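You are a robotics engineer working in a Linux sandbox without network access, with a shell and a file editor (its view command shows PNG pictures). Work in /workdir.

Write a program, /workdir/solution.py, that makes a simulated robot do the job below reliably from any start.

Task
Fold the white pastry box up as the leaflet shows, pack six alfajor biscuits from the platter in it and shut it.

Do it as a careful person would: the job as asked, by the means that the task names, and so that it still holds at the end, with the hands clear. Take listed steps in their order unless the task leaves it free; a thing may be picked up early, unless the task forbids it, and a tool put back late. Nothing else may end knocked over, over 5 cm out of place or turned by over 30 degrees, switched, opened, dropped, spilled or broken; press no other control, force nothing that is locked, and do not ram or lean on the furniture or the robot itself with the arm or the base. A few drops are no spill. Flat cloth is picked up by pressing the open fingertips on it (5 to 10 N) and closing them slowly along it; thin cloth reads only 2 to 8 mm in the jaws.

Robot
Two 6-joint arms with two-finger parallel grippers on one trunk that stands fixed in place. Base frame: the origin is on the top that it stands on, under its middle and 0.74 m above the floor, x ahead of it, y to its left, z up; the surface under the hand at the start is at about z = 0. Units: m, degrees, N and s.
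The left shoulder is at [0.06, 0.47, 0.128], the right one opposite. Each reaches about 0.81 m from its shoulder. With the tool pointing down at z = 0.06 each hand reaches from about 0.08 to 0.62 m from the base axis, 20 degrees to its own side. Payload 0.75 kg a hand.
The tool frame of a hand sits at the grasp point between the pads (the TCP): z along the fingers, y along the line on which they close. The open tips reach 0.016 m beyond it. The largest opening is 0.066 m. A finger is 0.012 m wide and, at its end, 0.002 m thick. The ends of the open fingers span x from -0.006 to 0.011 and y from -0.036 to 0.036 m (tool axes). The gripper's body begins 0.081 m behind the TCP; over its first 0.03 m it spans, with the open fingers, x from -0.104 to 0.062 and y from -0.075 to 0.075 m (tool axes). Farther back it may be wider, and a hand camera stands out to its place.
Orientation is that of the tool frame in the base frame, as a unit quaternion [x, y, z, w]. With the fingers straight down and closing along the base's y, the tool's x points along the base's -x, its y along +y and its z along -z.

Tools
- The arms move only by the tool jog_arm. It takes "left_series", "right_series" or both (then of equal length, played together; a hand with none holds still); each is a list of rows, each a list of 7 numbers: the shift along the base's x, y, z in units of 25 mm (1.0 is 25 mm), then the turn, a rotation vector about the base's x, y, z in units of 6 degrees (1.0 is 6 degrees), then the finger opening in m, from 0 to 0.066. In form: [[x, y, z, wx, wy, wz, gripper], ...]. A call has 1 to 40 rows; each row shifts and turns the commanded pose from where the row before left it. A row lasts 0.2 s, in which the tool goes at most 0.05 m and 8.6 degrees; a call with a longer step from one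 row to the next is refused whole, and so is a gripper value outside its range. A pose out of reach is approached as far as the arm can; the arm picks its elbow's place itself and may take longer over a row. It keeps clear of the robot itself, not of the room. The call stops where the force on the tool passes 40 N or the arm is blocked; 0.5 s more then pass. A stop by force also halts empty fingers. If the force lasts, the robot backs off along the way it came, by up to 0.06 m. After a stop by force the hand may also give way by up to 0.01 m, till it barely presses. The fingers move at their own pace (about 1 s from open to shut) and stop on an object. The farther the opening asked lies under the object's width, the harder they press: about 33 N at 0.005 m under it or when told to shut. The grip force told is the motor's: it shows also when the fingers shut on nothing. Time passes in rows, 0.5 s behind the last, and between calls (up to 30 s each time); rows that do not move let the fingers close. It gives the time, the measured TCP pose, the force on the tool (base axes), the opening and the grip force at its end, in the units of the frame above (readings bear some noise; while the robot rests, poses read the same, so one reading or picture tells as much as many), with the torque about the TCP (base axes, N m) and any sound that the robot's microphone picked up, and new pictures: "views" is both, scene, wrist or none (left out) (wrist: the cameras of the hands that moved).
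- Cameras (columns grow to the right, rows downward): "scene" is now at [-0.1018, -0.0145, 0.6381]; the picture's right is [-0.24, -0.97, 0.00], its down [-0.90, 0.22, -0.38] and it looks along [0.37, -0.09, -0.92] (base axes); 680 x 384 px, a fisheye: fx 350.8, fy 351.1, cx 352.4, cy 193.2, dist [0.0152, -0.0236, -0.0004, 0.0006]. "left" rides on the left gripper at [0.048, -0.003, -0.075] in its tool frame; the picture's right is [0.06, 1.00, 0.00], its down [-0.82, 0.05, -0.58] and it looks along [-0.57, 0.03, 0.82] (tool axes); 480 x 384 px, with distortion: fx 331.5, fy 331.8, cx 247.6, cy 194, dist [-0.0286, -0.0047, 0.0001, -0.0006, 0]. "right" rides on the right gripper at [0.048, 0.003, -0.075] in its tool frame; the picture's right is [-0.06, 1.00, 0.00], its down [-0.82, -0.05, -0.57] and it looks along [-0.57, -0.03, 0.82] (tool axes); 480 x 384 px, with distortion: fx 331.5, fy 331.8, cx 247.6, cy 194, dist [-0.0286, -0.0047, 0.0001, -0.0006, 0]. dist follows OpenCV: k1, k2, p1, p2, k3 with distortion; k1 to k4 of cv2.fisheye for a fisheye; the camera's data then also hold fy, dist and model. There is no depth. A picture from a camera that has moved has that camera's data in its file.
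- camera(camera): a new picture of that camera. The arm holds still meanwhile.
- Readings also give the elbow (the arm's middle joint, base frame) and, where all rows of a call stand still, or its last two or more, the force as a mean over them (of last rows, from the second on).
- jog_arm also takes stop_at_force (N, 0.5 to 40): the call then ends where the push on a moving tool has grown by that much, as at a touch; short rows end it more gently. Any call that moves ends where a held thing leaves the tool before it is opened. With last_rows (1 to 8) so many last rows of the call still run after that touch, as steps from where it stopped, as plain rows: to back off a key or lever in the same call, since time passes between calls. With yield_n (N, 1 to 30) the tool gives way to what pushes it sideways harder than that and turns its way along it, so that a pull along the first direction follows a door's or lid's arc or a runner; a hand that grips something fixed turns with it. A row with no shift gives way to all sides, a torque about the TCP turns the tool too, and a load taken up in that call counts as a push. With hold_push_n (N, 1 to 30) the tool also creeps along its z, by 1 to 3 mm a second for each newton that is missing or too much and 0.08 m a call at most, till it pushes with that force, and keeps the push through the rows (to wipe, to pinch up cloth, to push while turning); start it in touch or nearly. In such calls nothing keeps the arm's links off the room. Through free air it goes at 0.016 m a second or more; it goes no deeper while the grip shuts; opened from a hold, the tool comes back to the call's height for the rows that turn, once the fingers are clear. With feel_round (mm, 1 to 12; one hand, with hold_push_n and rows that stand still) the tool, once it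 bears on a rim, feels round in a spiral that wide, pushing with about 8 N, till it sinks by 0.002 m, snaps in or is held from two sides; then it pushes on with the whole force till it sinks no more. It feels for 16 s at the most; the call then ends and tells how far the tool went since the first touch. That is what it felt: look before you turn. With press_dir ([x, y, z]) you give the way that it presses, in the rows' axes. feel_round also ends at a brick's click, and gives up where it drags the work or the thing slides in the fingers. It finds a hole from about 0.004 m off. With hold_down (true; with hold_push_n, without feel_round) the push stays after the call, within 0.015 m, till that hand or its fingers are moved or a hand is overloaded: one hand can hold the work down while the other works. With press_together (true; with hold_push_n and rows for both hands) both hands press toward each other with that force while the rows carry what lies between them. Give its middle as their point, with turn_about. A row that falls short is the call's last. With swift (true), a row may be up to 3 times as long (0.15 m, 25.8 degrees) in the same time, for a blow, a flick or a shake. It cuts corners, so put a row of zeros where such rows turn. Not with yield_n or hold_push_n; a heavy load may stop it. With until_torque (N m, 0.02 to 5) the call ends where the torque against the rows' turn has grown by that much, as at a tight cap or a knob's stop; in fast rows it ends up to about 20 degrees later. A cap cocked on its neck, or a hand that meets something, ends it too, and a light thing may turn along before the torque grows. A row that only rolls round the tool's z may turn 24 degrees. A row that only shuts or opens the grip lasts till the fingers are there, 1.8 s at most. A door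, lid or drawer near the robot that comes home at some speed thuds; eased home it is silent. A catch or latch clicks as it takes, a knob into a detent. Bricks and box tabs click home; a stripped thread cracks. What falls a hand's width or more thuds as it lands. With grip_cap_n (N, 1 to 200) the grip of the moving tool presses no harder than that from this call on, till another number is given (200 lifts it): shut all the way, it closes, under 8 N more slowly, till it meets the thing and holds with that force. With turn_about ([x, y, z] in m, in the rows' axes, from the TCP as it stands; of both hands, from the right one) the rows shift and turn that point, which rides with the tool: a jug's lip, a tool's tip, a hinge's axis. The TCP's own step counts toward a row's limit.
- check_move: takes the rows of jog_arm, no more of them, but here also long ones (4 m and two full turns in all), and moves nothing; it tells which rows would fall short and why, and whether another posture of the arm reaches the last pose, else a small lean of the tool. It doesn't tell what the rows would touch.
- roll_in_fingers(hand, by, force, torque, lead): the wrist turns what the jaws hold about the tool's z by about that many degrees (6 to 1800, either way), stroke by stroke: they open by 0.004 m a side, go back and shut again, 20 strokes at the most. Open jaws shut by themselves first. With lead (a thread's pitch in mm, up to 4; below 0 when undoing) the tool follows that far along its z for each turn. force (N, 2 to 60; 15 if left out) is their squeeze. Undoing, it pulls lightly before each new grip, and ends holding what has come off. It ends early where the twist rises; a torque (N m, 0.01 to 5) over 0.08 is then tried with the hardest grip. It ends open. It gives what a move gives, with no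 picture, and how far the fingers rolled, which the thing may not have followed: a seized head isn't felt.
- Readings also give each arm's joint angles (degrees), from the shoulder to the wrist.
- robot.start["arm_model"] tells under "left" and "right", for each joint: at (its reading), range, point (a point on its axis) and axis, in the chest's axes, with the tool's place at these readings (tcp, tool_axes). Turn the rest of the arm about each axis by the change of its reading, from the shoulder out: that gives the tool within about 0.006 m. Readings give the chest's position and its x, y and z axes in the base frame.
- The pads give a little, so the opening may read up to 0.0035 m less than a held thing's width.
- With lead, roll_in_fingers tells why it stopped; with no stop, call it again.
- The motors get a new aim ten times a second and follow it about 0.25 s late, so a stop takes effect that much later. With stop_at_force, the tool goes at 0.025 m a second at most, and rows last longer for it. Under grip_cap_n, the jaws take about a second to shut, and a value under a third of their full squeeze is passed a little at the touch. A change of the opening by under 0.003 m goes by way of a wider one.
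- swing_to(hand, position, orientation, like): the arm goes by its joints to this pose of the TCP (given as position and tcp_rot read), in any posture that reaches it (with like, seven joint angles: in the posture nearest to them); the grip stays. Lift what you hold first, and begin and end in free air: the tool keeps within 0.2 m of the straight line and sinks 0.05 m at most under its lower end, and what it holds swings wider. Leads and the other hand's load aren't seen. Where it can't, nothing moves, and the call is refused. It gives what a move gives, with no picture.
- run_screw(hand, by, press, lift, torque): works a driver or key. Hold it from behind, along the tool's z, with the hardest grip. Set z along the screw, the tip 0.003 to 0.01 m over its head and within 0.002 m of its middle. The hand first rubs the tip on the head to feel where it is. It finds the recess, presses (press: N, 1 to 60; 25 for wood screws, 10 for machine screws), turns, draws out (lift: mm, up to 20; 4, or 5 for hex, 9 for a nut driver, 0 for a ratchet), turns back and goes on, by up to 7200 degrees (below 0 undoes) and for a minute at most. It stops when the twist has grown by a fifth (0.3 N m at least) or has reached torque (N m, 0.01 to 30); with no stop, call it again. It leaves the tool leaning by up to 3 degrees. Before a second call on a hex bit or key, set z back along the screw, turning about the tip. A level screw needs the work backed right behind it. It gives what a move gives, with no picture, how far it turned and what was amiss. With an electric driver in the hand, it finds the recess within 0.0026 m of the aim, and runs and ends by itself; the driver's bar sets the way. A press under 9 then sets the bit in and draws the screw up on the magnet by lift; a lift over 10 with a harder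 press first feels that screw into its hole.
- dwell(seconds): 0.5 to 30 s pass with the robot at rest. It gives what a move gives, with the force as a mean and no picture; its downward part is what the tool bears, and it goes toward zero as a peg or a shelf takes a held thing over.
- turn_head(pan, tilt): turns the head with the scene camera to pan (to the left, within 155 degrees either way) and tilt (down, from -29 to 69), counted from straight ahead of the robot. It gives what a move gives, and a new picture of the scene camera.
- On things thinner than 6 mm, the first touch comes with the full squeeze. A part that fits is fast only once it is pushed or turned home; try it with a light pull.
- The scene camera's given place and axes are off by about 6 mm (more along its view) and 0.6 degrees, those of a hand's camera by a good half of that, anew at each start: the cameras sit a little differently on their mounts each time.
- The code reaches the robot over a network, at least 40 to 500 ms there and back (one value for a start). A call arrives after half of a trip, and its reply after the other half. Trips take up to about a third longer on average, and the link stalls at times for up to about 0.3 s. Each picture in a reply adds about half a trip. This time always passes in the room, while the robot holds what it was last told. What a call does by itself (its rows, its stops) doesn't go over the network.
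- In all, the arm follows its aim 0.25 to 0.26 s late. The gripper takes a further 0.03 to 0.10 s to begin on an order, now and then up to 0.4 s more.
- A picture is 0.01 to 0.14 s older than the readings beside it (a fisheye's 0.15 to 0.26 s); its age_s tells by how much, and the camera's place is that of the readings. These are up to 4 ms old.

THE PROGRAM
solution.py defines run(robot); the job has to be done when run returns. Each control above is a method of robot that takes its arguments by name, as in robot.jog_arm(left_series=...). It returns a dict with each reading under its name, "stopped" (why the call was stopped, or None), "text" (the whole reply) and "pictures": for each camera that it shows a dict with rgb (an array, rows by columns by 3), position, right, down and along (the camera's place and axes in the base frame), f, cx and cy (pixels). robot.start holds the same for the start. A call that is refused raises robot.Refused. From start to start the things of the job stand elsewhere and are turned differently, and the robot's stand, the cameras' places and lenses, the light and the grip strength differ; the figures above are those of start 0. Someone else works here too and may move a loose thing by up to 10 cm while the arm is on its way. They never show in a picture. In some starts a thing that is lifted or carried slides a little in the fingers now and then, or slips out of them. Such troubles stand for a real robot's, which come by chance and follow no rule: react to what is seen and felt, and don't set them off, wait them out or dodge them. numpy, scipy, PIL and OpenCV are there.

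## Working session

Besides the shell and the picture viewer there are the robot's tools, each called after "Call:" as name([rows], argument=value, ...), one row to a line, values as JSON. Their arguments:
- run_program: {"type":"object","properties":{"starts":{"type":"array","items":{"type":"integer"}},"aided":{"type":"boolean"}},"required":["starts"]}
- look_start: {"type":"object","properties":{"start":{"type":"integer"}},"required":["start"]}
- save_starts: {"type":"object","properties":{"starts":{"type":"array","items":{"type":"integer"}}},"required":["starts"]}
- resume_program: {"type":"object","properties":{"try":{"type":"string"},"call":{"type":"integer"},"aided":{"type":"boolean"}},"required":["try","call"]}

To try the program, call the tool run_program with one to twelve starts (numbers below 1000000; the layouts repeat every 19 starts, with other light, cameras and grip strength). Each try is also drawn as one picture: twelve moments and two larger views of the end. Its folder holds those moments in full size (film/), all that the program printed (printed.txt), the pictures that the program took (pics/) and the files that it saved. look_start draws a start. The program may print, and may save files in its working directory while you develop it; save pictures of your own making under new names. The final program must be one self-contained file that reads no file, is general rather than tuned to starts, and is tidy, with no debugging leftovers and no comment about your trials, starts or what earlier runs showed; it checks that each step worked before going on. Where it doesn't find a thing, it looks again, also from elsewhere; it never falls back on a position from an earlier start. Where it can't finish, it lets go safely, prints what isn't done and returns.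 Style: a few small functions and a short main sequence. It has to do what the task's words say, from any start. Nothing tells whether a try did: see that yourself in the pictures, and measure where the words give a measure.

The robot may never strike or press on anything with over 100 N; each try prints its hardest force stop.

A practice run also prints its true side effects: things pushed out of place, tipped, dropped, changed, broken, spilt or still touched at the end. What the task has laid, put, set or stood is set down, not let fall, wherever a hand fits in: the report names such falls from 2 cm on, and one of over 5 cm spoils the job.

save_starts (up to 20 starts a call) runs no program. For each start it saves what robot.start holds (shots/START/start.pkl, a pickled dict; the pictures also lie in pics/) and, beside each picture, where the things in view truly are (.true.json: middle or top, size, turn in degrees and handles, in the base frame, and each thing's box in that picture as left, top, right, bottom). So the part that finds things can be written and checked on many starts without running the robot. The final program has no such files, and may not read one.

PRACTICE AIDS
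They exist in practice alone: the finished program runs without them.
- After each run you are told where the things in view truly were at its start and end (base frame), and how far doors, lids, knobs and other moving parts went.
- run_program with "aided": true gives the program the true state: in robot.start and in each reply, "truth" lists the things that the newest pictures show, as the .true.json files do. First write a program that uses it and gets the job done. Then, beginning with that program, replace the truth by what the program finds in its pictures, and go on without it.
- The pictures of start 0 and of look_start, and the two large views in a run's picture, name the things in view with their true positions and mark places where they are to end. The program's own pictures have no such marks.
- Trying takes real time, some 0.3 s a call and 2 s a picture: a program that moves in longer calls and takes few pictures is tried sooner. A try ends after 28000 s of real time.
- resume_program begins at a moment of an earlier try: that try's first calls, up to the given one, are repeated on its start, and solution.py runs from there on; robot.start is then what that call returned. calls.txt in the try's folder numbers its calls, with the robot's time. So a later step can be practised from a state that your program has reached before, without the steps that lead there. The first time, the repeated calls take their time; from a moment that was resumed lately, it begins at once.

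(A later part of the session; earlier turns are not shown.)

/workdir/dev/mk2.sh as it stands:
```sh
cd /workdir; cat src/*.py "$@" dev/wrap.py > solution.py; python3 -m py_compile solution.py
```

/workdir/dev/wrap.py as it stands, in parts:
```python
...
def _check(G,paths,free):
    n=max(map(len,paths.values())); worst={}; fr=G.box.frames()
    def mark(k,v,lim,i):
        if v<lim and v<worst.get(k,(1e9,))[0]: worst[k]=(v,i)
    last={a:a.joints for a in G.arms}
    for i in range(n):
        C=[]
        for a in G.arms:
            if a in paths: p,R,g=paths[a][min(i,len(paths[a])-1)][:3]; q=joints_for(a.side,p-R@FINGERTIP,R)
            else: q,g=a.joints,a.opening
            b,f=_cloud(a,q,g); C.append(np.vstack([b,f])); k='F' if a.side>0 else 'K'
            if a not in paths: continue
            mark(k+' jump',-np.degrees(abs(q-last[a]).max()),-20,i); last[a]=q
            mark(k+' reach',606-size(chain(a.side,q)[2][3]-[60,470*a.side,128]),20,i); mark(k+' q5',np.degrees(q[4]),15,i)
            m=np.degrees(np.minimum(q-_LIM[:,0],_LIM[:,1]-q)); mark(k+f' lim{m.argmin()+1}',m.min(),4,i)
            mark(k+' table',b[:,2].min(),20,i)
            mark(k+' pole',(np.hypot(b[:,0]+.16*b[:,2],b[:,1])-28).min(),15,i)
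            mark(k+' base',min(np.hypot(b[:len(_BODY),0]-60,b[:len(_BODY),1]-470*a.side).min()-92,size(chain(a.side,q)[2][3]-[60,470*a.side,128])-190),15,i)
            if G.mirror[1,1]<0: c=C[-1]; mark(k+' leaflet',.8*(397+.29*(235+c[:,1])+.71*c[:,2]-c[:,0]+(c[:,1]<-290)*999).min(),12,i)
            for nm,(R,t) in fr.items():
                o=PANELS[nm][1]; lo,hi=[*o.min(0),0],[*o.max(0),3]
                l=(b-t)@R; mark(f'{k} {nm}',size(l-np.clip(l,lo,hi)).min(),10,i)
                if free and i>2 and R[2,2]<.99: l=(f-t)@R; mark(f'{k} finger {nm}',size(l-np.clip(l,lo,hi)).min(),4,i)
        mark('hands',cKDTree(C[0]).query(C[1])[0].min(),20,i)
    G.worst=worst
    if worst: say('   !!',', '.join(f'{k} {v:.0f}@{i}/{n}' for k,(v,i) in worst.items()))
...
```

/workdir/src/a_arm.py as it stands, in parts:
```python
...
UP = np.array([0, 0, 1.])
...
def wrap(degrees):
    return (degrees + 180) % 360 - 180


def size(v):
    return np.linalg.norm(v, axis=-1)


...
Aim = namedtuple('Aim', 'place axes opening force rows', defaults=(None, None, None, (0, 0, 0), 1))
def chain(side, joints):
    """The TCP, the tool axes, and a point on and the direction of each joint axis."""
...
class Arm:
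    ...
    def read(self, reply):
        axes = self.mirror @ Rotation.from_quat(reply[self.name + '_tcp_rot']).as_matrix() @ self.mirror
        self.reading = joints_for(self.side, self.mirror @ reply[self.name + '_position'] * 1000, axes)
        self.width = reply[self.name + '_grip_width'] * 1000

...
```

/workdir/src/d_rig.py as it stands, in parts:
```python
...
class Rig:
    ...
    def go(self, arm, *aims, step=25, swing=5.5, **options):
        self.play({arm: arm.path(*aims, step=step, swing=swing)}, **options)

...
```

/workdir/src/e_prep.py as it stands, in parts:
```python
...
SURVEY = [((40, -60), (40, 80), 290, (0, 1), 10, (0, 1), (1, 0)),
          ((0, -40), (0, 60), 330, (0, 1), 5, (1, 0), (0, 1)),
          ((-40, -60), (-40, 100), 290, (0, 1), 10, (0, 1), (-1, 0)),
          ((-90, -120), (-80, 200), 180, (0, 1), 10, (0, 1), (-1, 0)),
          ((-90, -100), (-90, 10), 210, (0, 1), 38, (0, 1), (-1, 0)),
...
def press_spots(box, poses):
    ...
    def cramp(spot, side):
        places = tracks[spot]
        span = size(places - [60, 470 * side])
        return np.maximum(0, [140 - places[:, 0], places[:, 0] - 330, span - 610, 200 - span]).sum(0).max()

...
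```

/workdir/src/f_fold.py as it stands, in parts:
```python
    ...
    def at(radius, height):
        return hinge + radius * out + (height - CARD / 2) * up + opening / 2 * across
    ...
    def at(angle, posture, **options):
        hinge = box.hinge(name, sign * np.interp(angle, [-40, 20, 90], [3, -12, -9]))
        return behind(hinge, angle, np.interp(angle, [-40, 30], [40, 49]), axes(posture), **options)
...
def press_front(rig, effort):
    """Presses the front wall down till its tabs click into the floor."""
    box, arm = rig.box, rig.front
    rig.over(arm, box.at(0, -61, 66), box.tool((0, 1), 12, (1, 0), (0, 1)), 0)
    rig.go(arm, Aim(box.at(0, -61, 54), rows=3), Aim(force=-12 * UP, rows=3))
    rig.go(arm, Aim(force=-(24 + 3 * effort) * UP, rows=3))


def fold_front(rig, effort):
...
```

```bash
cd /workdir; cat dev/fake2.py dev/fakehook.py dev/lib.py dev/geo.py; python3 - <<'E'
import re
s=open('src/e_prep.py').read()
s=s.replace("span - 610, 200 - span]","span - 610, 235 - span]").replace("((0, -40), (0, 60), 330","((0, -40), (0, 20), 330").replace("(-80, 200), 180","(-80, 180), 180")
open('src/e_prep.py','w').write(s)
s=open('dev/wrap.py').read()
s=s.replace("min(np.hypot(b[:len(_BODY),0]-60,b[:len(_BODY),1]-470*a.side).min()-92,size(chain(a.side,q)[2][3]-[60,470*a.side,128])-190)","np.hypot(b[:len(_BODY),0]-60,b[:len(_BODY),1]-470*a.side).min()-92")
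open('dev/wrap.py','w').write(s)
E
bash dev/mk2.sh dev/x2.py; time python3 dev/fake2.py 13 18 0 5 17 | cut -c1-200 | head -90
```

```text
"offline stand-in: follows commands, pictures replaced by belief; checks clearances"
import sys,os,pickle,importlib.util,numpy as np
os.environ['FAKE']='1'
spec=importlib.util.spec_from_file_location('sol','/workdir/solution.py'); S=importlib.util.module_from_spec(spec); spec.loader.exec_module(S)
class Fake:
    Refused=KeyError
    def __init__(s,start):
        s.start=start; s.r={k:v for k,v in start.items() if k!='pictures'}
        s.cmd={n:(np.array(start[n+'_position'])*1000,S.Rotation.from_quat(start[n+'_tcp_rot']).as_matrix()) for n in ('left','right')}
    def jog_arm(s,**k):
        r=s.r=dict(s.r); r['stopped']=None; r['heard']=''
        for n,sd in (('left',1),('right',-1)):
            p,R=s.cmd[n]; assert len(k[n+'_series'])<=40
            for w in k[n+'_series']: p=p+25*np.array(w[:3]); R=S.turn(np.radians(w[3:6])*6)@R
            s.cmd[n]=p,R; q=S.joints_for(sd,p,R); p,R=S.chain(sd,q+S.sag_and_friction(*S.chain(sd,q))[0])[:2]; N=len(k[n+'_series'])
            p=p+S.UP*max(0,2-(p+R@S.FINGERTIP)[2])
            r[n+'_position']=p/1000; r[n+'_tcp_rot']=S.Rotation.from_matrix(R).as_quat(); r[n+'_grip_width']=w[6]
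        r['time']+=.2*N+.7; return r
    def camera(s,camera): return {**s.r,'pictures':s.start['pictures']}
    def __getattr__(s,n): return lambda **k:s.r
S.Arm.learn=lambda s:None
tr,fb=S.track,S.find_biscuits; calls=[0]
def track(box,view,*a):
    calls[0]+=1
    return tr(box,view,*a) if calls[0]<3 else 1
S.track=track
if os.path.exists('/workdir/dev/fakehook.py'): exec(open('/workdir/dev/fakehook.py').read())
os.chdir('/tmp')
for st in sys.argv[1:]:
    calls[0]=0; S._TXT.clear()
    f=Fake(pickle.load(open(f'/workdir/shots/{st}/start.pkl','rb'))); S.run(f); L=S._TXT; print('== start',st,'time',round(f.r['time']),'calls',len(S._W.log))
    for i,l in enumerate(L):
        if '!!' in l: print(l,'  <<',L[i+1].split('[')[0][:60] if i+1<len(L) else '')
def cal(rig,count):
    for a in rig.arms: S.survey(rig,a,count)
S.calibrate=cal
def fbis(view,middle=(220,0,26),**k):
    return np.array([[*middle,1.]]) if view.carrier else fb(view,middle,**k)
S.find_biscuits=fbis
pk=S.pick
S.pick=lambda *a:pk(*a) or True
import sys,time,pickle,glob; sys.path.insert(0,'/workdir/dev')
import geo
for f in sorted(glob.glob('/workdir/src/[a-y]*.py')): exec(compile(open(f).read(),f,'exec'))
np.set_printoptions(suppress=True,linewidth=200,precision=2)
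I=np.eye(3)
def notes(run,s): return pickle.load(open(f'/workdir/runs/{run:03d}_start{s}/notes.pkl','rb'))
def replay(run,s):
    "yields (call index, rig, view, note) for each picture taken"
    L=geo.load(run,s); N=notes(run,s); V={n[0]:n for n in N if n[1]=='view'}; rig=Rig(None,L[0][2],int(list(V.values())[-1][3]['flip']))
    for i,(n,k,r) in enumerate(L):
        if 'left_position' in r:
            for a in rig.arms: a.read(r)
        if i in V:
            arm={0:None,1:rig.front,-1:rig.back}[V[i][2]]
            yield i,rig,View(r['pictures'][k['camera']],rig.mirror,arm.mount if arm else rig.head,rig.arms,arm),V[i][3]
def overlay(view,box,z=1):
    im=cv2.resize(view.lens['rgb'],None,fx=z,fy=z,interpolation=cv2.INTER_CUBIC)
    for u in view.pixels(visible_edges(box,view)[0]): cv2.circle(im,tuple(((u+.5)*z).astype(int).tolist()),1,(255,0,0),-1)
    return im
import numpy as np, cv2, pickle, json
def project(cam,P):
    P=np.asarray(P,float); d=P-np.asarray(cam['position'])
    x,y,z=d@np.asarray(cam['right']),d@np.asarray(cam['down']),d@np.asarray(cam['along'])
    k=cam['dist']
    if cam['model']=='fisheye':
        r=np.hypot(x,y)+1e-12; t=np.arctan2(r,z); s=t*(1+k[0]*t**2+k[1]*t**4+k[2]*t**6+k[3]*t**8)/r
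        a,b=x*s,y*s
    else:
        x=x/z;y=y/z; r2=x*x+y*y; s=1+k[0]*r2+k[1]*r2**2+k[4]*r2**3
        a=x*s+2*k[2]*x*y+k[3]*(r2+2*x*x); b=y*s+k[2]*(r2+2*y*y)+2*k[3]*x*y
    return np.stack([cam['f']*a+cam['cx'],cam['fy']*b+cam['cy']],-1)
def truth(s):
    T={}
    for c in ('scene','left','right'):
        for x in json.load(open(f'shots/{s}/pics/000_{c}.true.json'))['things']: T[x['name']]=x
    return T
def load(run,start=None):
    import glob
    d=glob.glob(f'/workdir/runs/{run:03d}_start{"*" if start is None else start}')[0]
    L=pickle.load(open(d+'/log.pkl','rb'))
    for n,k,r in L:
        for c,p in r.get('pictures',{}).items(): p['rgb']=cv2.imdecode(p['rgb'],1)
    return L
def sheet(ims,cols,path='view/a.png',scale=1,rgb=True):
    ims=[cv2.resize(i,None,fx=scale,fy=scale,interpolation=cv2.INTER_AREA if scale<1 else cv2.INTER_CUBIC) for i in ims]
    h=max(i.shape[0] for i in ims); w=max(i.shape[1] for i in ims)
    ims=[cv2.copyMakeBorder(i,0,h-i.shape[0],0,w-i.shape[1],cv2.BORDER_CONSTANT) for i in ims]
    while len(ims)%cols: ims.append(ims[0]*0)
    o=np.vstack([np.hstack(ims[i:i+cols]) for i in range(0,len(ims),cols)])
    cv2.imwrite(path,o[...,::-1] if rgb else o)
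== start 13 time 657 calls 294
   !! F reach 17@0/19   << 1 t4 begin>park F(280 280 150) e(-0.5 0.9 -6.2) f(1 -4 2) g4
   !! K base 14@13/20   << 17 t37 >cal>survey>look_at>over K(104 -265 144) e(0.9 -0.2 -
   !! K base 13@1/23   << 19 t42 cal>cal>survey>park K(280 -370 150) e(3.1 0.8 3.5) f(
   !! K base 14@13/20   << 61 t142 >cal>survey>look_at>over K(104 -265 144) e(0.9 -0.2 
   !! K base 8@1/10   << 63 t144 >cal>survey>look_at>over K(207 -330 55) e(-0.7 -0.9 
   !! K base 8@17/21   << 91 t209 bring_box>drag F(186 -134 13) e(-1.4 2.9 -11.0) f(0 
   !! K base 8@1/4   << 92 t210 bring_box>drag F(186 -134 3) e(-3.2 13.7 -1.0) f(0 -
   !! hands 14@7/8   << 143 t341 fold_ear F(150 -124 21) e(-4.3 -0.3 -7.3) f(0 -1 0)
   !! hands 19@1/2   << 168 t400 fold_front>roll_front F(209 -93 30) e(-3.1 6.9 -27.
   !! hands 16@1/2   << 169 t402 fold_front>roll_front F(209 -90 23) e(-3.0 6.7 -21.
   !! hands 16@1/2   << 170 t403 fold_front>roll_front F(208 -87 18) e(-2.6 5.3 -15.
   !! hands 15@1/2   << 171 t404 fold_front>roll_front F(208 -82 14) e(-2.0 3.0 -12.
   !! hands 14@1/2   << 172 t405 fold_front>roll_front F(208 -77 12) e(-1.1 -0.3 -8.
   !! hands 14@0/3   << 173 t406 fold_front>roll_front F(208 -77 12) e(-1.1 -0.3 -8.
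   !! hands 14@0/4   << 174 t408 fold_front>roll_front F(208 -77 12) e(3.6 -2.1 8.7)
   !! hands 14@0/21   << 175 t413 d_front>press_front>over F(223 -79 66) e(2.1 1.1 -3
   !! hands 19@2/6   << 176 t414 fold_front>press_front F(223 -79 54) e(0.3 9.9 -28.
   !! hands 19@0/3   << 177 t416 fold_front>press_front F(223 -79 54) e(-1.6 16.4 -4
   !! hands 9@5/6   << 178 t418 lift F(223 -79 72) e(4.0 -2.1 17.9) f(0 -1 0) g0 K(
   !! hands 5@0/18   << 179 t422 park F(280 280 150) e(-0.0 2.3 5.6) f(0 -1 0) g40 K
   !! F near back ear 3@19/20   << 187 t443 fold_wing>hold>over F(165 -187 10) e(-1.1 2.9 -8.0)
   !! F near back ear 2@1/5   << 188 t445 fold_wing>hold F(165 -187 3) e(-5.0 23.8 -1.0) f(0 
   !! F near back ear 2@0/4   << 191 t451 fold_wing>peel K(279 -212 7) e(-21.6 -3.7 -4.9) f(1
   !! F near back ear 2@0/5   << 193 t454 fold_wing>peel K(289 -212 26) e(2.2 0.3 0.2) f(1 4 
   !! hands 10@14/15   << 197 t464 fold_wing>bend K(237 -227 6) e(-4.1 -5.2 -3.8) f(1 
   !! hands 13@0/8   << 198 t466 fold_wing>bend K(282 -227 29) e(2.2 0.3 0.3) f(1 4 
   !! F near back ear 2@0/6   << 199 t468 lift F(165 -187 72) e(0.4 -3.0 20.6) f(0 -1 0) g24 
   !! F far back ear 3@19/20   << 202 t478 fold_wing>hold>over F(205 -187 10) e(-1.4 2.7 -8.0)
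   !! F far back ear 2@1/5   << 203 t479 fold_wing>hold F(205 -187 3) e(-6.6 23.1 -1.0) f(0 
   !! hands 13@5/15   << 204 t483 fold_wing>peel>over K(83 -212 14) e(1.1 -2.4 -0.4) 
   !! F far back ear 2@0/4   << 206 t486 fold_wing>peel K(90 -212 7) e(12.5 -9.1 -2.6) f(1 4
   !! F far back ear 2@0/5   << 208 t489 fold_wing>peel K(80 -212 26) e(0.2 2.1 3.6) f(1 4 2
   !! hands 10@14/15   << 212 t499 fold_wing>bend K(132 -227 6) e(1.5 -7.9 -3.8) f(1 4
   !! hands 13@0/8   << 213 t502 fold_wing>bend K(88 -227 29) e(0.4 1.6 2.7) f(1 4 2
   !! F far back ear 2@0/6   << 214 t504 lift F(205 -187 72) e(4.0 -2.2 20.9) f(0 -1 0) g24 
   !! F reach 17@16/21   << 223 t528 fold_flap>hold>over F(257 -186 10) e(-1.8 2.5 -8.0)
   !! F far back ear 8@1/6, F near back ear 8@1/6   << 224 t530 fold_flap>hold F(257 -186 3) e(-8.8 26.2 -1.0) f(0 
   !! F far back ear 8@0/4, F near back ear 8@0/4   << 227 t537 fold_flap>peel K(272 -297 4) e(-1.5 10.8 2.2) f(1 4
   !! F far back ear 8@0/5, F near back ear 8@0/5   << 229 t540 fold_flap>peel K(274 -307 28) e(-0.4 -0.3 6.6) f(1 
   !! F far back ear 8@0/7, F near back ear 8@0/7, F reach 16@6/7   << 235 t552 lift F(257 -186 72) e(4.0 -1.6 21.2) f(0 -1 0) g0 K
   !! K table 13@8/10, K flap 10@9/10   << 250 t588 raise_back K(262 -225 23) e(5.2 2.5 9.2) f(1 4 2) g
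   !! K flap 0@4/5   << 251 t590 raise_back K(259 -200 58) e(3.0 4.0 11.8) f(1 4 2) 
   !! K flap 0@0/4   << 252 t591 raise_back K(255 -173 86) e(3.4 3.6 11.6) f(1 4 2) 
   !! K flap 1@1/3   << 253 t592 raise_back K(252 -152 101) e(2.2 3.8 12.3) f(1 4 2)
   !! K flap 0@1/3   << 254 t594 raise_back K(248 -125 112) e(1.2 4.2 8.1) f(1 4 2) 
   !! K flap 0@9/12   << 257 t599 raise_back K(259 -203 55) e(-1.6 -0.5 -0.2) f(1 4 2
   !! F q5 14@13/14   << 267 t617 shut_lid>over F(227 27 65) e(-0.4 2.0 -6.7) f(0 -1 
   !! F q5 13@1/5   << 268 t619 shut_lid F(227 27 57) e(-7.5 12.7 -31.8) f(0 -1 0) 
   !! K flap 5@3/4   << 271 t627 shut_lid K(254 -170 71) e(3.5 3.7 11.3) f(1 4 2) g6
   !! K lid 1@1/4, K flap 0@1/4   << 272 t629 shut_lid K(250 -141 82) e(2.5 4.2 12.1) f(1 4 2) g6
   !! K lid 0@0/3, K flap 0@0/3, K far wing 0@1/3   << 273 t630 shut_lid K(247 -115 86) e(0.5 3.6 1.3) f(1 4 2) g66
   !! K lid 0@1/2, K flap 0@0/2, K far wing 0@0/2   << 274 t631 shut_lid K(244 -97 83) e(0.3 3.2 -0.6) f(1 4 2) g66
   !! K lid 0@1/2, K flap 0@0/2, K far wing 0@0/2   << 275 t632 shut_lid K(243 -87 78) e(0.7 2.7 -1.3) f(1 4 2) g66
   !! K lid 0@0/1, K flap 5@0/1, K far wing 9@0/1   << 276 t633 shut_lid K(242 -80 71) e(0.7 2.5 -1.9) f(1 4 2) g66
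   !! K lid 0@0/2, K flap 7@1/2, K far wing 6@1/2   << 277 t634 shut_lid K(241 -76 64) e(0.1 1.4 -2.7) f(1 4 2) g66
   !! F q5 13@0/10   << 278 t637 shut_lid F(225 35 127) e(2.1 -2.7 -1.1) f(0 -1 0) g
   !! K lid 1@1/2, K flap 7@0/2, K far wing 6@1/2   << 279 t638 shut_lid F(226 32 117) e(0.0 1.2 -6.7) f(0 -1 0) g4
   !! K lid 1@0/2, K flap 7@1/2, K far wing 6@1/2   << 280 t639 shut_lid F(226 28 107) e(0.1 0.2 -6.6) f(0 -1 0) g4
   !! K lid 1@1/2, K flap 7@0/2, K far wing 6@0/2   << 281 t640 shut_lid F(227 21 101) e(1.1 -2.6 -3.8) f(0 -1 0) g
   !! K lid 0@0/2, K far wing 8@0/2   << 282 t641 shut_lid F(228 17 93) e(-0.6 -4.0 -1.8) f(0 -1 0) g
   !! K lid 3@0/2   << 283 t642 shut_lid F(228 19 81) e(-0.3 0.7 -5.7) f(0 -1 0) g4
== start 18 time 642 calls 288
   !! F jump -23@0/20, F reach 14@0/20   << 1 t5 begin>park F(280 280 150) e(-0.5 0.8 -6.2) f(1 -2 -0) g
   !! K base 14@13/20   << 17 t37 >cal>survey>look_at>over K(104 -265 144) e(0.9 -0.2 -
   !! K base 13@1/23   << 19 t43 cal>cal>survey>park K(280 -370 150) e(3.1 0.8 3.5) f(
   !! K base 14@13/20   << 55 t127 >cal>survey>look_at>over K(104 -265 144) e(0.9 -0.2 
   !! K base 8@1/10   << 57 t129 >cal>survey>look_at>over K(207 -330 55) e(-0.7 -0.9 
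   !! hands 14@7/8   << 137 t326 fold_ear F(150 -123 21) e(-4.3 -0.3 -7.3) f(0 0 0) 
   !! hands 19@1/2   << 162 t386 fold_front>roll_front F(209 -93 30) e(-3.2 6.9 -27.
   !! hands 16@1/2   << 163 t387 fold_front>roll_front F(209 -90 23) e(-3.1 6.7 -21.
   !! hands 16@1/2   << 164 t388 fold_front>roll_front F(209 -86 18) e(-2.7 5.3 -15.
   !! hands 15@1/2   << 165 t389 fold_front>roll_front F(209 -82 14) e(-2.1 3.0 -12.
   !! hands 14@1/2   << 166 t390 fold_front>roll_front F(209 -77 12) e(-1.2 -0.3 -8.
   !! hands 14@0/3   << 167 t391 fold_front>roll_front F(209 -77 12) e(-1.2 -0.3 -8.
   !! hands 14@0/4   << 168 t393 fold_front>roll_front F(209 -77 12) e(3.6 -2.1 8.7)
   !! hands 14@0/21   << 169 t398 d_front>press_front>over F(224 -79 66) e(2.1 1.0 -3
   !! hands 19@2/6   << 170 t400 fold_front>press_front F(224 -79 54) e(0.3 9.9 -28.
   !! hands 19@0/3   << 171 t401 fold_front>press_front F(224 -79 54) e(-1.6 16.4 -4
   !! hands 9@5/6   << 172 t403 lift F(224 -79 72) e(4.0 -2.1 17.9) f(0 0 0) g0 K(2
   !! hands 5@0/18   << 173 t407 park F(280 280 150) e(-0.0 2.2 5.6) f(0 0 0) g40 K(
   !! F near back ear 3@19/20   << 181 t428 fold_wing>hold>over F(165 -187 10) e(-1.1 2.9 -8.0)
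   !! F near back ear 2@1/5   << 182 t430 fold_wing>hold F(165 -187 3) e(-5.0 23.8 -1.0) f(0 
   !! F near back ear 2@0/4   << 185 t436 fold_wing>peel K(279 -212 7) e(-21.6 -3.7 -4.9) f(1
   !! F near back ear 2@0/5   << 187 t439 fold_wing>peel K(289 -212 26) e(2.2 0.3 0.2) f(1 2 
   !! hands 10@14/15   << 191 t449 fold_wing>bend K(238 -227 6) e(-4.1 -5.2 -3.8) f(1 
   !! hands 13@0/8   << 192 t451 fold_wing>bend K(282 -227 29) e(2.2 0.3 0.3) f(1 2 
   !! F near back ear 2@0/6   << 193 t453 lift F(165 -187 72) e(0.4 -3.0 20.6) f(0 0 0) g24 K
   !! F far back ear 3@19/20   << 196 t463 fold_wing>hold>over F(205 -187 10) e(-1.4 2.7 -8.0)
   !! F far back ear 2@1/5   << 197 t464 fold_wing>hold F(205 -187 3) e(-6.6 23.1 -1.0) f(0 Traceback (most recent call last):
  File "/workdir/dev/fake2.py", line 33, in <module>
    if '!!' in l: print(l,'  <<',L[i+1].split('[')[0][:60] if i+1<len(L) else '')
                  ~~~~~^^^^^^^^^^^^^^^^^^^^^^^^^^^^^^^^^^^^^^^^^^^^^^^^^^^^^^^^^^
BrokenPipeError: [Errno 32] Broken pipe

real	2m11.596s
user	1m58.222s
sys	0m2.713s
```

```bash
cd /workdir; python3 - <<'E'
s=open('src/f_fold.py').read()
s=s.replace("""    rig.go(arm, Aim(force=-(24 + 3 * effort) * UP, rows=3))
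""","""    rig.go(arm, Aim(force=-(24 + 3 * effort) * UP, rows=3))
    rig.go(arm, Aim(rows=2), Aim(box.at(0, -64, 66)), Aim(box.at(0, -120, 76)))
""")
open('src/f_fold.py','w').write(s)
E
bash dev/mk2.sh dev/x2.py
```

```text
(no output)
```

Call:
run_program(starts=[12,13,14,4,5,17], aided=true)

```text
start 12: the program ran to its end; ended at 369 s after 136 calls; force stops 0; side effects: none; picture: runs/044_start12/film.png
truly, at the start (base frame, m): white pastry box middle [0.25, -0.077, 0.002], turned 174.0 degrees; alfajor biscuit middle [0.224, 0.169, 0.017], turned 106.0 degrees; white pastry box inside top [0.25, -0.078, 0.003], turned 174.0 degrees; alfajor biscuit middle [0.141, 0.234, 0.017], turned -104.0 degrees; alfajor biscuit middle [0.149, 0.161, 0.017], turned -154.0 degrees; alfajor biscuit middle [0.298, 0.177, 0.017], turned 6.0 degrees; alfajor biscuit middle [0.291, 0.25, 0.017], turned 56.0 degrees; alfajor biscuit middle [0.216, 0.242, 0.017], turned 156.0 degrees; white pastry box left lid wing middle [0.334, -0.268, 0.002], turned to 0.0 degrees (shut 90.0, open 0.0); white pastry box lid flap middle [0.223, -0.336, 0.002], turned to 0.0 degrees (shut 90.0, open 0.0); white pastry box lid middle [0.232, -0.254, 0.002], turned to -0.0 degrees (shut 90.0, open 0.0); platter middle [0.22, 0.206, 0.006], turned 96.0 degrees; white pastry box left back ear middle [0.354, -0.179, 0.002], turned to 0.0 degrees (shut 90.0, open 0.0); white pastry box back wall middle [0.241, -0.168, 0.002], turned to -0.0 degrees (shut 90.0, open 0.0); white pastry box right lid wing middle [0.129, -0.246, 0.002], turned to 0.0 degrees (shut 90.0, open 0.0); white pastry box left side middle [0.364, -0.089, 0.002], turned to -0.0 degrees (shut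 90.0, open 0.0)
truly, at the end (base frame, m): white pastry box middle [0.224, -0.135, 0.002], turned -180.0 degrees; alfajor biscuit middle [0.224, 0.169, 0.017], turned 106.0 degrees; white pastry box inside top [0.224, -0.137, 0.003], turned -180.0 degrees; alfajor biscuit middle [0.141, 0.234, 0.017], turned -104.0 degrees; alfajor biscuit middle [0.149, 0.161, 0.017], turned -154.0 degrees; alfajor biscuit middle [0.298, 0.177, 0.017], turned 6.0 degrees; alfajor biscuit middle [0.291, 0.25, 0.017], turned 56.0 degrees; alfajor biscuit middle [0.216, 0.242, 0.017], turned 156.0 degrees; white pastry box lid flap middle [0.226, -0.395, 0.002], turned to 0.4 degrees (shut 90.0, open 0.0); white pastry box left lid wing middle [0.328, -0.316, 0.002], turned to 0.6 degrees (shut 90.0, open 0.0); white pastry box lid middle [0.225, -0.313, 0.002], turned to -0.0 degrees (shut 90.0, open 0.0); platter middle [0.22, 0.206, 0.006], turned 96.0 degrees; white pastry box left back ear middle [0.332, -0.221, 0.025], turned to -34.0 degrees (shut 90.0, open 0.0); white pastry box back wall middle [0.225, -0.227, 0.002], turned to 0.0 degrees (shut 90.0, open 0.0); white pastry box right lid wing middle [0.122, -0.317, 0.002], turned to 0.5 degrees (shut 90.0, open 0.0); white pastry box right back ear middle [0.119, -0.224, 0.025], turned to -27.8 degrees (shut 90.0, open 0.0)
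truly, parts that move: white pastry box left lid wing turns from 90 (shut) to 0 (open) degrees: 0 at the start, 0 to 0.7 on the way, 0.6 at the end; white pastry box lid flap turns from 90 (shut) to 0 (open) degrees: 0 at the start, 0 to 0.4 on the way, 0.4 at the end; white pastry box lid turns from 90 (shut) to 0 (open) degrees: -0 at the start, -0 to 0.1 on the way, -0 at the end; white pastry box left back ear turns from 90 (shut) to 0 (open) degrees: 0 at the start, -66.6 to 0 on the way, -34 at the end; white pastry box back wall turns from 90 (shut) to 0 (open) degrees: -0 at the start, -0.1 to 0.1 on the way, 0 at the end; white pastry box right lid wing turns from 90 (shut) to 0 (open) degrees: 0 at the start, 0 to 0.5 on the way, 0.5 at the end; white pastry box left side turns from 90 (shut) to 0 (open) degrees: -0 at the start, -0 to 158.3 on the way, 84.3 at the end; white pastry box inner wall turns from 90 (shut) to 0 (open) degrees: -0 at the start, -0 to 0.2 on the way, 0.1 at the end

start 13: the program ran to its end; ended at 525 s after 211 calls; force stops 2, the hardest at 48 N; side effects: wj box front is still touched; wj box roll is still touched; wj box inner is still touched; picture: runs/044_start13/film.png
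truly, at the start (base frame, m): white pastry box middle [0.158, 0.119, 0.002], turned -115.0 degrees; alfajor biscuit middle [0.219, -0.205, 0.017], turned 58.0 degrees; white pastry box inside top [0.16, 0.119, 0.003], turned -115.0 degrees; alfajor biscuit middle [0.235, -0.132, 0.017], turned 8.0 degrees; alfajor biscuit middle [0.161, -0.117, 0.017], turned -92.0 degrees; alfajor biscuit middle [0.146, -0.189, 0.017], turned -42.0 degrees; alfajor biscuit middle [0.072, -0.173, 0.017], turned -142.0 degrees; alfajor biscuit middle [0.088, -0.101, 0.017], turned 168.0 degrees; white pastry box lid middle [0.32, 0.043, 0.002], turned to -0.0 degrees (shut 90.0, open 0.0); white pastry box right lid wing middle [0.279, -0.051, 0.002], turned to 0.0 degrees (shut 90.0, open 0.0); white pastry box back wall middle [0.241, 0.08, 0.002], turned to -0.0 degrees (shut 90.0, open 0.0); white pastry box lid flap middle [0.394, 0.009, 0.002], turned to 0.0 degrees (shut 90.0, open 0.0); white pastry box right back ear middle [0.193, -0.023, 0.002], turned to 0.0 degrees (shut 90.0, open 0.0); white pastry box left lid wing middle [0.366, 0.136, 0.002], turned to 0.0 degrees (shut 90.0, open 0.0); white pastry box left back ear middle [0.289, 0.184, 0.002], turned to 0.0 degrees (shut 90.0, open 0.0); white pastry box right side middle [0.11, 0.016, 0.002], turned to -0.0 degrees (shut 90.0, open 0.0)
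truly, at the end (base frame, m): white pastry box middle [0.328, -0.305, 0.093], turned -100.0 degrees; alfajor biscuit middle [0.219, -0.205, 0.017], turned 58.0 degrees; white pastry box inside top [0.33, -0.306, 0.093], turned -100.0 degrees; alfajor biscuit middle [0.235, -0.132, 0.017], turned 8.0 degrees; alfajor biscuit middle [0.161, -0.117, 0.017], turned -92.0 degrees; alfajor biscuit middle [0.146, -0.189, 0.017], turned -42.0 degrees; alfajor biscuit middle [0.072, -0.173, 0.017], turned -142.0 degrees; alfajor biscuit middle [0.088, -0.101, 0.017], turned 168.0 degrees; white pastry box inner wall middle [0.277, -0.297, 0.169], turned to 105.1 degrees (shut 90.0, open 0.0); white pastry box wall top middle [0.253, -0.293, 0.169], turned to 7.4 degrees (shut 90.0, open 0.0); white pastry box front wall middle [0.26, -0.294, 0.141], turned to 52.8 degrees (shut 90.0, open 0.0); white pastry box left front ear middle [0.289, -0.235, 0.143], turned to 86.8 degrees (shut 90.0, open 0.0); white pastry box left side middle [0.352, -0.216, 0.116], turned to 82.2 degrees (shut 90.0, open 0.0); white pastry box right side middle [0.322, -0.397, 0.116], turned to 84.5 degrees (shut 90.0, open 0.0); white pastry box left back ear middle [0.409, -0.253, 0.095], turned to 85.0 degrees (shut 90.0, open 0.0); white pastry box right back ear middle [0.388, -0.38, 0.094], turned to 84.3 degrees (shut 90.0, open 0.0)
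truly, parts that move: white pastry box lid turns from 90 (shut) to 0 (open) degrees: -0 at the start, -0 to 5.5 on the way, -0 at the end; white pastry box right lid wing turns from 90 (shut) to 0 (open) degrees: 0 at the start, 0 to 0.5 on the way, 0.5 at the end; white pastry box back wall turns from 90 (shut) to 0 (open) degrees: -0 at the start, -7.6 to 2.1 on the way, 2.1 at the end; white pastry box lid flap turns from 90 (shut) to 0 (open) degrees: 0 at the start, 0 to 0.6 on the way, 0.5 at the end; white pastry box right back ear turns from 90 (shut) to 0 (open) degrees: 0 at the start, -57.6 to 167.7 on the way, 84.3 at the end; white pastry box left lid wing turns from 90 (shut) to 0 (open) degrees: 0 at the start, 0 to 0.4 on the way, 0.4 at the end; white pastry box left back ear turns from 90 (shut) to 0 (open) degrees: 0 at the start, -41.3 to 169.2 on the way, 85 at the end; white pastry box right side turns from 90 (shut) to 0 (open) degrees: -0 at the start, -0.1 to 155.5 on the way, 84.5 at the end

start 14: the program ran to its end; ended at 552 s after 232 calls; force stops 2, the hardest at 40 N; side effects: none; picture: runs/044_start14/film.png
truly, at the start (base frame, m): white pastry box middle [0.176, -0.175, 0.002], turned 174.0 degrees; alfajor biscuit middle [0.152, 0.185, 0.017], turned 143.0 degrees; white pastry box inside top [0.176, -0.177, 0.003], turned 174.0 degrees; alfajor biscuit middle [0.142, 0.111, 0.017], turned 93.0 degrees; alfajor biscuit middle [0.077, 0.194, 0.017], turned -117.0 degrees; alfajor biscuit middle [0.217, 0.102, 0.017], turned -7.0 degrees; alfajor biscuit middle [0.068, 0.121, 0.017], turned -167.0 degrees; alfajor biscuit middle [0.226, 0.175, 0.017], turned 43.0 degrees; white pastry box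 left front ear middle [0.3, -0.096, 0.002], turned to -0.0 degrees (shut 90.0, open 0.0); white pastry box left side middle [0.289, -0.188, 0.002], turned to -0.0 degrees (shut 90.0, open 0.0); white pastry box wall top middle [0.189, -0.056, 0.002], turned to -0.0 degrees (shut 90.0, open 0.0); white pastry box inner wall middle [0.192, -0.028, 0.002], turned to -0.0 degrees (shut 90.0, open 0.0); white pastry box front wall middle [0.186, -0.084, 0.002], turned to -0.0 degrees (shut 90.0, open 0.0); platter middle [0.147, 0.148, 0.006], turned 83.0 degrees; white pastry box left back ear middle [0.279, -0.278, 0.002], turned to 0.0 degrees (shut 90.0, open 0.0); white pastry box back wall middle [0.166, -0.266, 0.002], turned to -0.0 degrees (shut 90.0, open 0.0)
truly, at the end (base frame, m): white pastry box middle [0.238, -0.037, 0.002], turned -174.0 degrees; alfajor biscuit middle [0.152, 0.185, 0.017], turned 143.0 degrees; white pastry box inside top [0.238, -0.039, 0.003], turned -174.0 degrees; alfajor biscuit middle [0.142, 0.111, 0.017], turned 93.0 degrees; alfajor biscuit middle [0.077, 0.194, 0.017], turned -117.0 degrees; alfajor biscuit middle [0.217, 0.102, 0.017], turned -7.0 degrees; alfajor biscuit middle [0.068, 0.121, 0.017], turned -167.0 degrees; alfajor biscuit middle [0.226, 0.175, 0.017], turned 43.0 degrees; white pastry box lid flap middle [0.267, -0.295, 0.006], turned to 11.8 degrees (shut 90.0, open 0.0); white pastry box left lid wing middle [0.342, -0.208, 0.02], turned to 91.3 degrees (shut 90.0, open 0.0); white pastry box lid middle [0.258, -0.214, 0.002], turned to 0.0 degrees (shut 90.0, open 0.0); white pastry box right lid wing middle [0.174, -0.226, 0.02], turned to 90.5 degrees (shut 90.0, open 0.0); platter middle [0.147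, 0.148, 0.006], turned 83.0 degrees; white pastry box wall top middle [0.231, 0.026, 0.052], turned to 82.3 degrees (shut 90.0, open 0.0); white pastry box left front ear middle [0.29, 0.033, 0.027], turned to 89.6 degrees (shut 90.0, open 0.0); white pastry box front wall middle [0.23, 0.03, 0.027], turned to 89.5 degrees (shut 90.0, open 0.0)
truly, parts that move: white pastry box left front ear turns from 90 (shut) to 0 (open) degrees: -0 at the start, -69.2 to 166.3 on the way, 89.6 at the end; white pastry box left side turns from 90 (shut) to 0 (open) degrees: -0 at the start, -0 to 158.9 on the way, 89.7 at the end; white pastry box wall top turns from 90 (shut) to 0 (open) degrees: -0 at the start, -0.1 to 97.5 on the way, 82.3 at the end; white pastry box inner wall turns from 90 (shut) to 0 (open) degrees: -0 at the start, -0 to 109.2 on the way, 96.8 at the end; white pastry box front wall turns from 90 (shut) to 0 (open) degrees: -0 at the start, -0.1 to 89.9 on the way, 89.5 at the end; white pastry box left back ear turns from 90 (shut) to 0 (open) degrees: 0 at the start, -69.2 to 171 on the way, 85.9 at the end; white pastry box back wall turns from 90 (shut) to 0 (open) degrees: -0 at the start, -6.2 to 0.2 on the way, -0 at the end; white pastry box left lid wing turns from 90 (shut) to 0 (open) degrees: 0 at the start, 0 to 172 on the way, 91.3 at the end

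start 4: the program ran to its end; ended at 321 s after 125 calls; force stops 1, the hardest at 40 N; side effects: none; picture: runs/044_start4/film.png
truly, at the start (base frame, m): white pastry box middle [0.165, -0.12, 0.002], turned 79.0 degrees; alfajor biscuit middle [0.172, 0.21, 0.017], turned 141.0 degrees; white pastry box inside top [0.163, -0.119, 0.003], turned 79.0 degrees; alfajor biscuit middle [0.246, 0.198, 0.017], turned 41.0 degrees; alfajor biscuit middle [0.097, 0.221, 0.017], turned -119.0 degrees; alfajor biscuit middle [0.234, 0.125, 0.017], turned -9.0 degrees; alfajor biscuit middle [0.086, 0.148, 0.017], turned -169.0 degrees; alfajor biscuit middle [0.16, 0.136, 0.017], turned 91.0 degrees; white pastry box left front ear middle [0.234, -0.249, 0.002], turned to -0.0 degrees (shut 90.0, open 0.0); platter middle [0.166, 0.173, 0.006], turned 81.0 degrees; white pastry box inner wall middle [0.31, -0.148, 0.002], turned to -0.0 degrees (shut 90.0, open 0.0); white pastry box wall top middle [0.283, -0.142, 0.002], turned to -0.0 degrees (shut 90.0, open 0.0); white pastry box left side middle [0.143, -0.232, 0.002], turned to -0.0 degrees (shut 90.0, open 0.0); white pastry box front wall middle [0.255, -0.137, 0.002], turned to -0.0 degrees (shut 90.0, open 0.0)
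truly, at the end (base frame, m): white pastry box middle [0.228, -0.142, 0.002], turned -179.0 degrees; alfajor biscuit middle [0.172, 0.21, 0.017], turned 141.0 degrees; white pastry box inside top [0.228, -0.143, 0.003], turned -179.0 degrees; alfajor biscuit middle [0.246, 0.198, 0.017], turned 41.0 degrees; alfajor biscuit middle [0.097, 0.221, 0.017], turned -119.0 degrees; alfajor biscuit middle [0.234, 0.125, 0.017], turned -9.0 degrees; alfajor biscuit middle [0.086, 0.148, 0.017], turned -169.0 degrees; alfajor biscuit middle [0.16, 0.136, 0.017], turned 91.0 degrees; white pastry box lid flap middle [0.231, -0.402, 0.002], turned to 0.3 degrees (shut 90.0, open 0.0); white pastry box left lid wing middle [0.333, -0.322, 0.002], turned to 0.2 degrees (shut 90.0, open 0.0); white pastry box lid middle [0.23, -0.32, 0.002], turned to -0.0 degrees (shut 90.0, open 0.0); white pastry box left back ear middle [0.336, -0.227, 0.025], turned to -33.1 degrees (shut 90.0, open 0.0); white pastry box back wall middle [0.229, -0.233, 0.002], turned to 0.0 degrees (shut 90.0, open 0.0); platter middle [0.166, 0.173, 0.006], turned 81.0 degrees; white pastry box right lid wing middle [0.127, -0.324, 0.002], turned to 0.3 degrees (shut 90.0, open 0.0); white pastry box right back ear middle [0.122, -0.23, 0.024], turned to -30.5 degrees (shut 90.0, open 0.0)
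truly, parts that move: white pastry box left front ear turns from 90 (shut) to 0 (open) degrees: -0 at the start, -65.5 to 0.3 on the way, -33.1 at the end; white pastry box inner wall turns from 90 (shut) to 0 (open) degrees: -0 at the start, -0 to 0.3 on the way, 0.1 at the end; white pastry box wall top turns from 90 (shut) to 0 (open) degrees: -0 at the start, -0.2 to -0 on the way, -0.1 at the end; white pastry box left side turns from 90 (shut) to 0 (open) degrees: -0 at the start, -0.1 to 157.9 on the way, 83.8 at the end; white pastry box front wall turns from 90 (shut) to 0 (open) degrees: -0 at the start, -0.1 to 0.2 on the way, 0.1 at the end; white pastry box left back ear turns from 90 (shut) to 0 (open) degrees: 0 at the start, -65.5 to 0.6 on the way, -33.1 at the end; white pastry box right side turns from 90 (shut) to 0 (open) degrees: -0 at the start, -0 to 153.7 on the way, 82.3 at the end; white pastry box right front ear turns from 90 (shut) to 0 (open) degrees: -0 at the start, -51.4 to 0.2 on the way, -30.5 at the end

start 5: the program ran to its end; ended at 295 s after 115 calls; force stops 0; side effects: none; picture: runs/044_start5/film.png
truly, at the start (base frame, m): white pastry box middle [0.212, -0.137, 0.002], turned 97.0 degrees; alfajor biscuit middle [0.157, 0.129, 0.017], turned 76.0 degrees; white pastry box inside top [0.21, -0.137, 0.003], turned 97.0 degrees; alfajor biscuit middle [0.256, 0.166, 0.017], turned 26.0 degrees; alfajor biscuit middle [0.187, 0.197, 0.017], turned 126.0 degrees; alfajor biscuit middle [0.089, 0.159, 0.017], turned 176.0 degrees; alfajor biscuit middle [0.119, 0.227, 0.017], turned -134.0 degrees; alfajor biscuit middle [0.226, 0.099, 0.017], turned -24.0 degrees; white pastry box right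 front ear middle [0.29, -0.013, 0.002], turned to -0.0 degrees (shut 90.0, open 0.0); white pastry box right side middle [0.198, -0.024, 0.002], turned to -0.0 degrees (shut 90.0, open 0.0); white pastry box front wall middle [0.303, -0.126, 0.002], turned to -0.0 degrees (shut 90.0, open 0.0); white pastry box wall top middle [0.331, -0.123, 0.002], turned to -0.0 degrees (shut 90.0, open 0.0); white pastry box inner wall middle [0.359, -0.12, 0.002], turned to -0.0 degrees (shut 90.0, open 0.0); white pastry box right back ear middle [0.108, -0.035, 0.002], turned to 0.0 degrees (shut 90.0, open 0.0); platter middle [0.172, 0.163, 0.006], turned 66.0 degrees; white pastry box back wall middle [0.12, -0.148, 0.002], turned to -0.0 degrees (shut 90.0, open 0.0)
truly, at the end (base frame, m): white pastry box middle [0.223, -0.133, 0.002], turned 179.0 degrees; alfajor biscuit middle [0.157, 0.129, 0.017], turned 76.0 degrees; white pastry box inside top [0.223, -0.135, 0.003], turned 179.0 degrees; alfajor biscuit middle [0.256, 0.166, 0.017], turned 26.0 degrees; alfajor biscuit middle [0.187, 0.197, 0.017], turned 126.0 degrees; alfajor biscuit middle [0.089, 0.159, 0.017], turned 176.0 degrees; alfajor biscuit middle [0.119, 0.227, 0.017], turned -134.0 degrees; alfajor biscuit middle [0.226, 0.099, 0.017], turned -24.0 degrees; white pastry box left lid wing middle [0.324, -0.315, 0.002], turned to 0.4 degrees (shut 90.0, open 0.0); white pastry box lid flap middle [0.22, -0.393, 0.002], turned to 0.3 degrees (shut 90.0, open 0.0); white pastry box lid middle [0.221, -0.311, 0.002], turned to -0.0 degrees (shut 90.0, open 0.0); white pastry box left back ear middle [0.329, -0.221, 0.025], turned to -34.6 degrees (shut 90.0, open 0.0); white pastry box back wall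 middle [0.222, -0.225, 0.002], turned to 0.0 degrees (shut 90.0, open 0.0); platter middle [0.172, 0.163, 0.006], turned 66.0 degrees; white pastry box right lid wing middle [0.118, -0.313, 0.002], turned to 0.4 degrees (shut 90.0, open 0.0); white pastry box right back ear middle [0.115, -0.219, 0.025], turned to -31.6 degrees (shut 90.0, open 0.0)
truly, parts that move: white pastry box right front ear turns from 90 (shut) to 0 (open) degrees: -0 at the start, -60 to 0.2 on the way, -31.6 at the end; white pastry box right side turns from 90 (shut) to 0 (open) degrees: -0 at the start, -0.1 to 156.2 on the way, 83 at the end; white pastry box front wall turns from 90 (shut) to 0 (open) degrees: -0 at the start, -0.1 to 0.1 on the way, 0.1 at the end; white pastry box wall top turns from 90 (shut) to 0 (open) degrees: -0 at the start, -0.1 to -0 on the way, -0.1 at the end; white pastry box inner wall turns from 90 (shut) to 0 (open) degrees: -0 at the start, -0 to 0.2 on the way, 0.2 at the end; white pastry box right back ear turns from 90 (shut) to 0 (open) degrees: 0 at the start, -60 to 0.3 on the way, -31.6 at the end; white pastry box back wall turns from 90 (shut) to 0 (open) degrees: -0 at the start, -0 to 0.1 on the way, 0 at the end; white pastry box left side turns from 90 (shut) to 0 (open) degrees: 0 at the start, -0.1 to 159.5 on the way, 84.5 at the end

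start 17: the program ran to its end; ended at 315 s after 119 calls; force stops 0; side effects: none; picture: runs/044_start17/film.png
truly, at the start (base frame, m): white pastry box middle [0.284, -0.103, 0.002], turned 66.0 degrees; alfajor biscuit middle [0.268, 0.125, 0.017], turned 89.0 degrees; white pastry box inside top [0.282, -0.102, 0.003], turned 66.0 degrees; alfajor biscuit middle [0.356, 0.183, 0.017], turned 39.0 degrees; alfajor biscuit middle [0.209, 0.212, 0.017], turned -121.0 degrees; alfajor biscuit middle [0.342, 0.11, 0.017], turned -11.0 degrees; alfajor biscuit middle [0.283, 0.198, 0.017], turned 139.0 degrees; alfajor biscuit middle [0.195, 0.14, 0.017], turned -171.0 degrees; white pastry box right side middle [0.331, 0.001, 0.002], turned to -0.0 degrees (shut 90.0, open 0.0); white pastry box right front ear middle [0.415, -0.037, 0.002], turned to -0.0 degrees (shut 90.0, open 0.0); white pastry box front wall middle [0.368, -0.141, 0.002], turned to -0.0 degrees (shut 90.0, open 0.0); white pastry box wall top middle [0.393, -0.152, 0.002], turned to -0.0 degrees (shut 90.0, open 0.0); white pastry box right back ear middle [0.247, 0.038, 0.002], turned to 0.0 degrees (shut 90.0, open 0.0); white pastry box inner wall middle [0.419, -0.164, 0.002], turned to -0.0 degrees (shut 90.0, open 0.0); white pastry box back wall middle [0.2, -0.065, 0.002], turned to -0.0 degrees (shut 90.0, open 0.0); white pastry box left side middle [0.237, -0.207, 0.002], turned to -0.0 degrees (shut 90.0, open 0.0)
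truly, at the end (base frame, m): white pastry box middle [0.225, -0.141, 0.002], turned -179.0 degrees; alfajor biscuit middle [0.268, 0.125, 0.017], turned 89.0 degrees; white pastry box inside top [0.225, -0.143, 0.003], turned -179.0 degrees; alfajor biscuit middle [0.356, 0.183, 0.017], turned 39.0 degrees; alfajor biscuit middle [0.209, 0.212, 0.017], turned -121.0 degrees; alfajor biscuit middle [0.342, 0.11, 0.017], turned -11.0 degrees; alfajor biscuit middle [0.283, 0.198, 0.017], turned 139.0 degrees; alfajor biscuit middle [0.195, 0.14, 0.017], turned -171.0 degrees; white pastry box lid flap middle [0.229, -0.401, 0.002], turned to 0.4 degrees (shut 90.0, open 0.0); white pastry box left lid wing middle [0.331, -0.321, 0.002], turned to 0.3 degrees (shut 90.0, open 0.0); white pastry box lid middle [0.228, -0.319, 0.002], turned to 0.0 degrees (shut 90.0, open 0.0); platter middle [0.275, 0.161, 0.006], turned 79.0 degrees; white pastry box left back ear middle [0.334, -0.226, 0.025], turned to -34.5 degrees (shut 90.0, open 0.0); white pastry box back wall middle [0.227, -0.233, 0.002], turned to -0.0 degrees (shut 90.0, open 0.0); white pastry box right lid wing middle [0.125, -0.324, 0.002], turned to 0.3 degrees (shut 90.0, open 0.0); white pastry box right back ear middle [0.12, -0.23, 0.025], turned to -31.9 degrees (shut 90.0, open 0.0)
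truly, parts that move: white pastry box right side turns from 90 (shut) to 0 (open) degrees: -0 at the start, -0.1 to 154.7 on the way, 83.4 at the end; white pastry box right front ear turns from 90 (shut) to 0 (open) degrees: -0 at the start, -54.9 to 0.3 on the way, -31.9 at the end; white pastry box front wall turns from 90 (shut) to 0 (open) degrees: -0 at the start, -0.1 to 0.1 on the way, 0.1 at the end; white pastry box wall top turns from 90 (shut) to 0 (open) degrees: -0 at the start, -0.2 to -0 on the way, -0.1 at the end; white pastry box right back ear turns from 90 (shut) to 0 (open) degrees: 0 at the start, -54.8 to 0.3 on the way, -31.9 at the end; white pastry box inner wall turns from 90 (shut) to 0 (open) degrees: -0 at the start, -0 to 0.3 on the way, 0.2 at the end; white pastry box back wall turns from 90 (shut) to 0 (open) degrees: -0 at the start, -0 to 0.1 on the way, -0 at the end; white pastry box left side turns from 90 (shut) to 0 (open) degrees: -0 at the start, -0.1 to 159.2 on the way, 84.7 at the end
```

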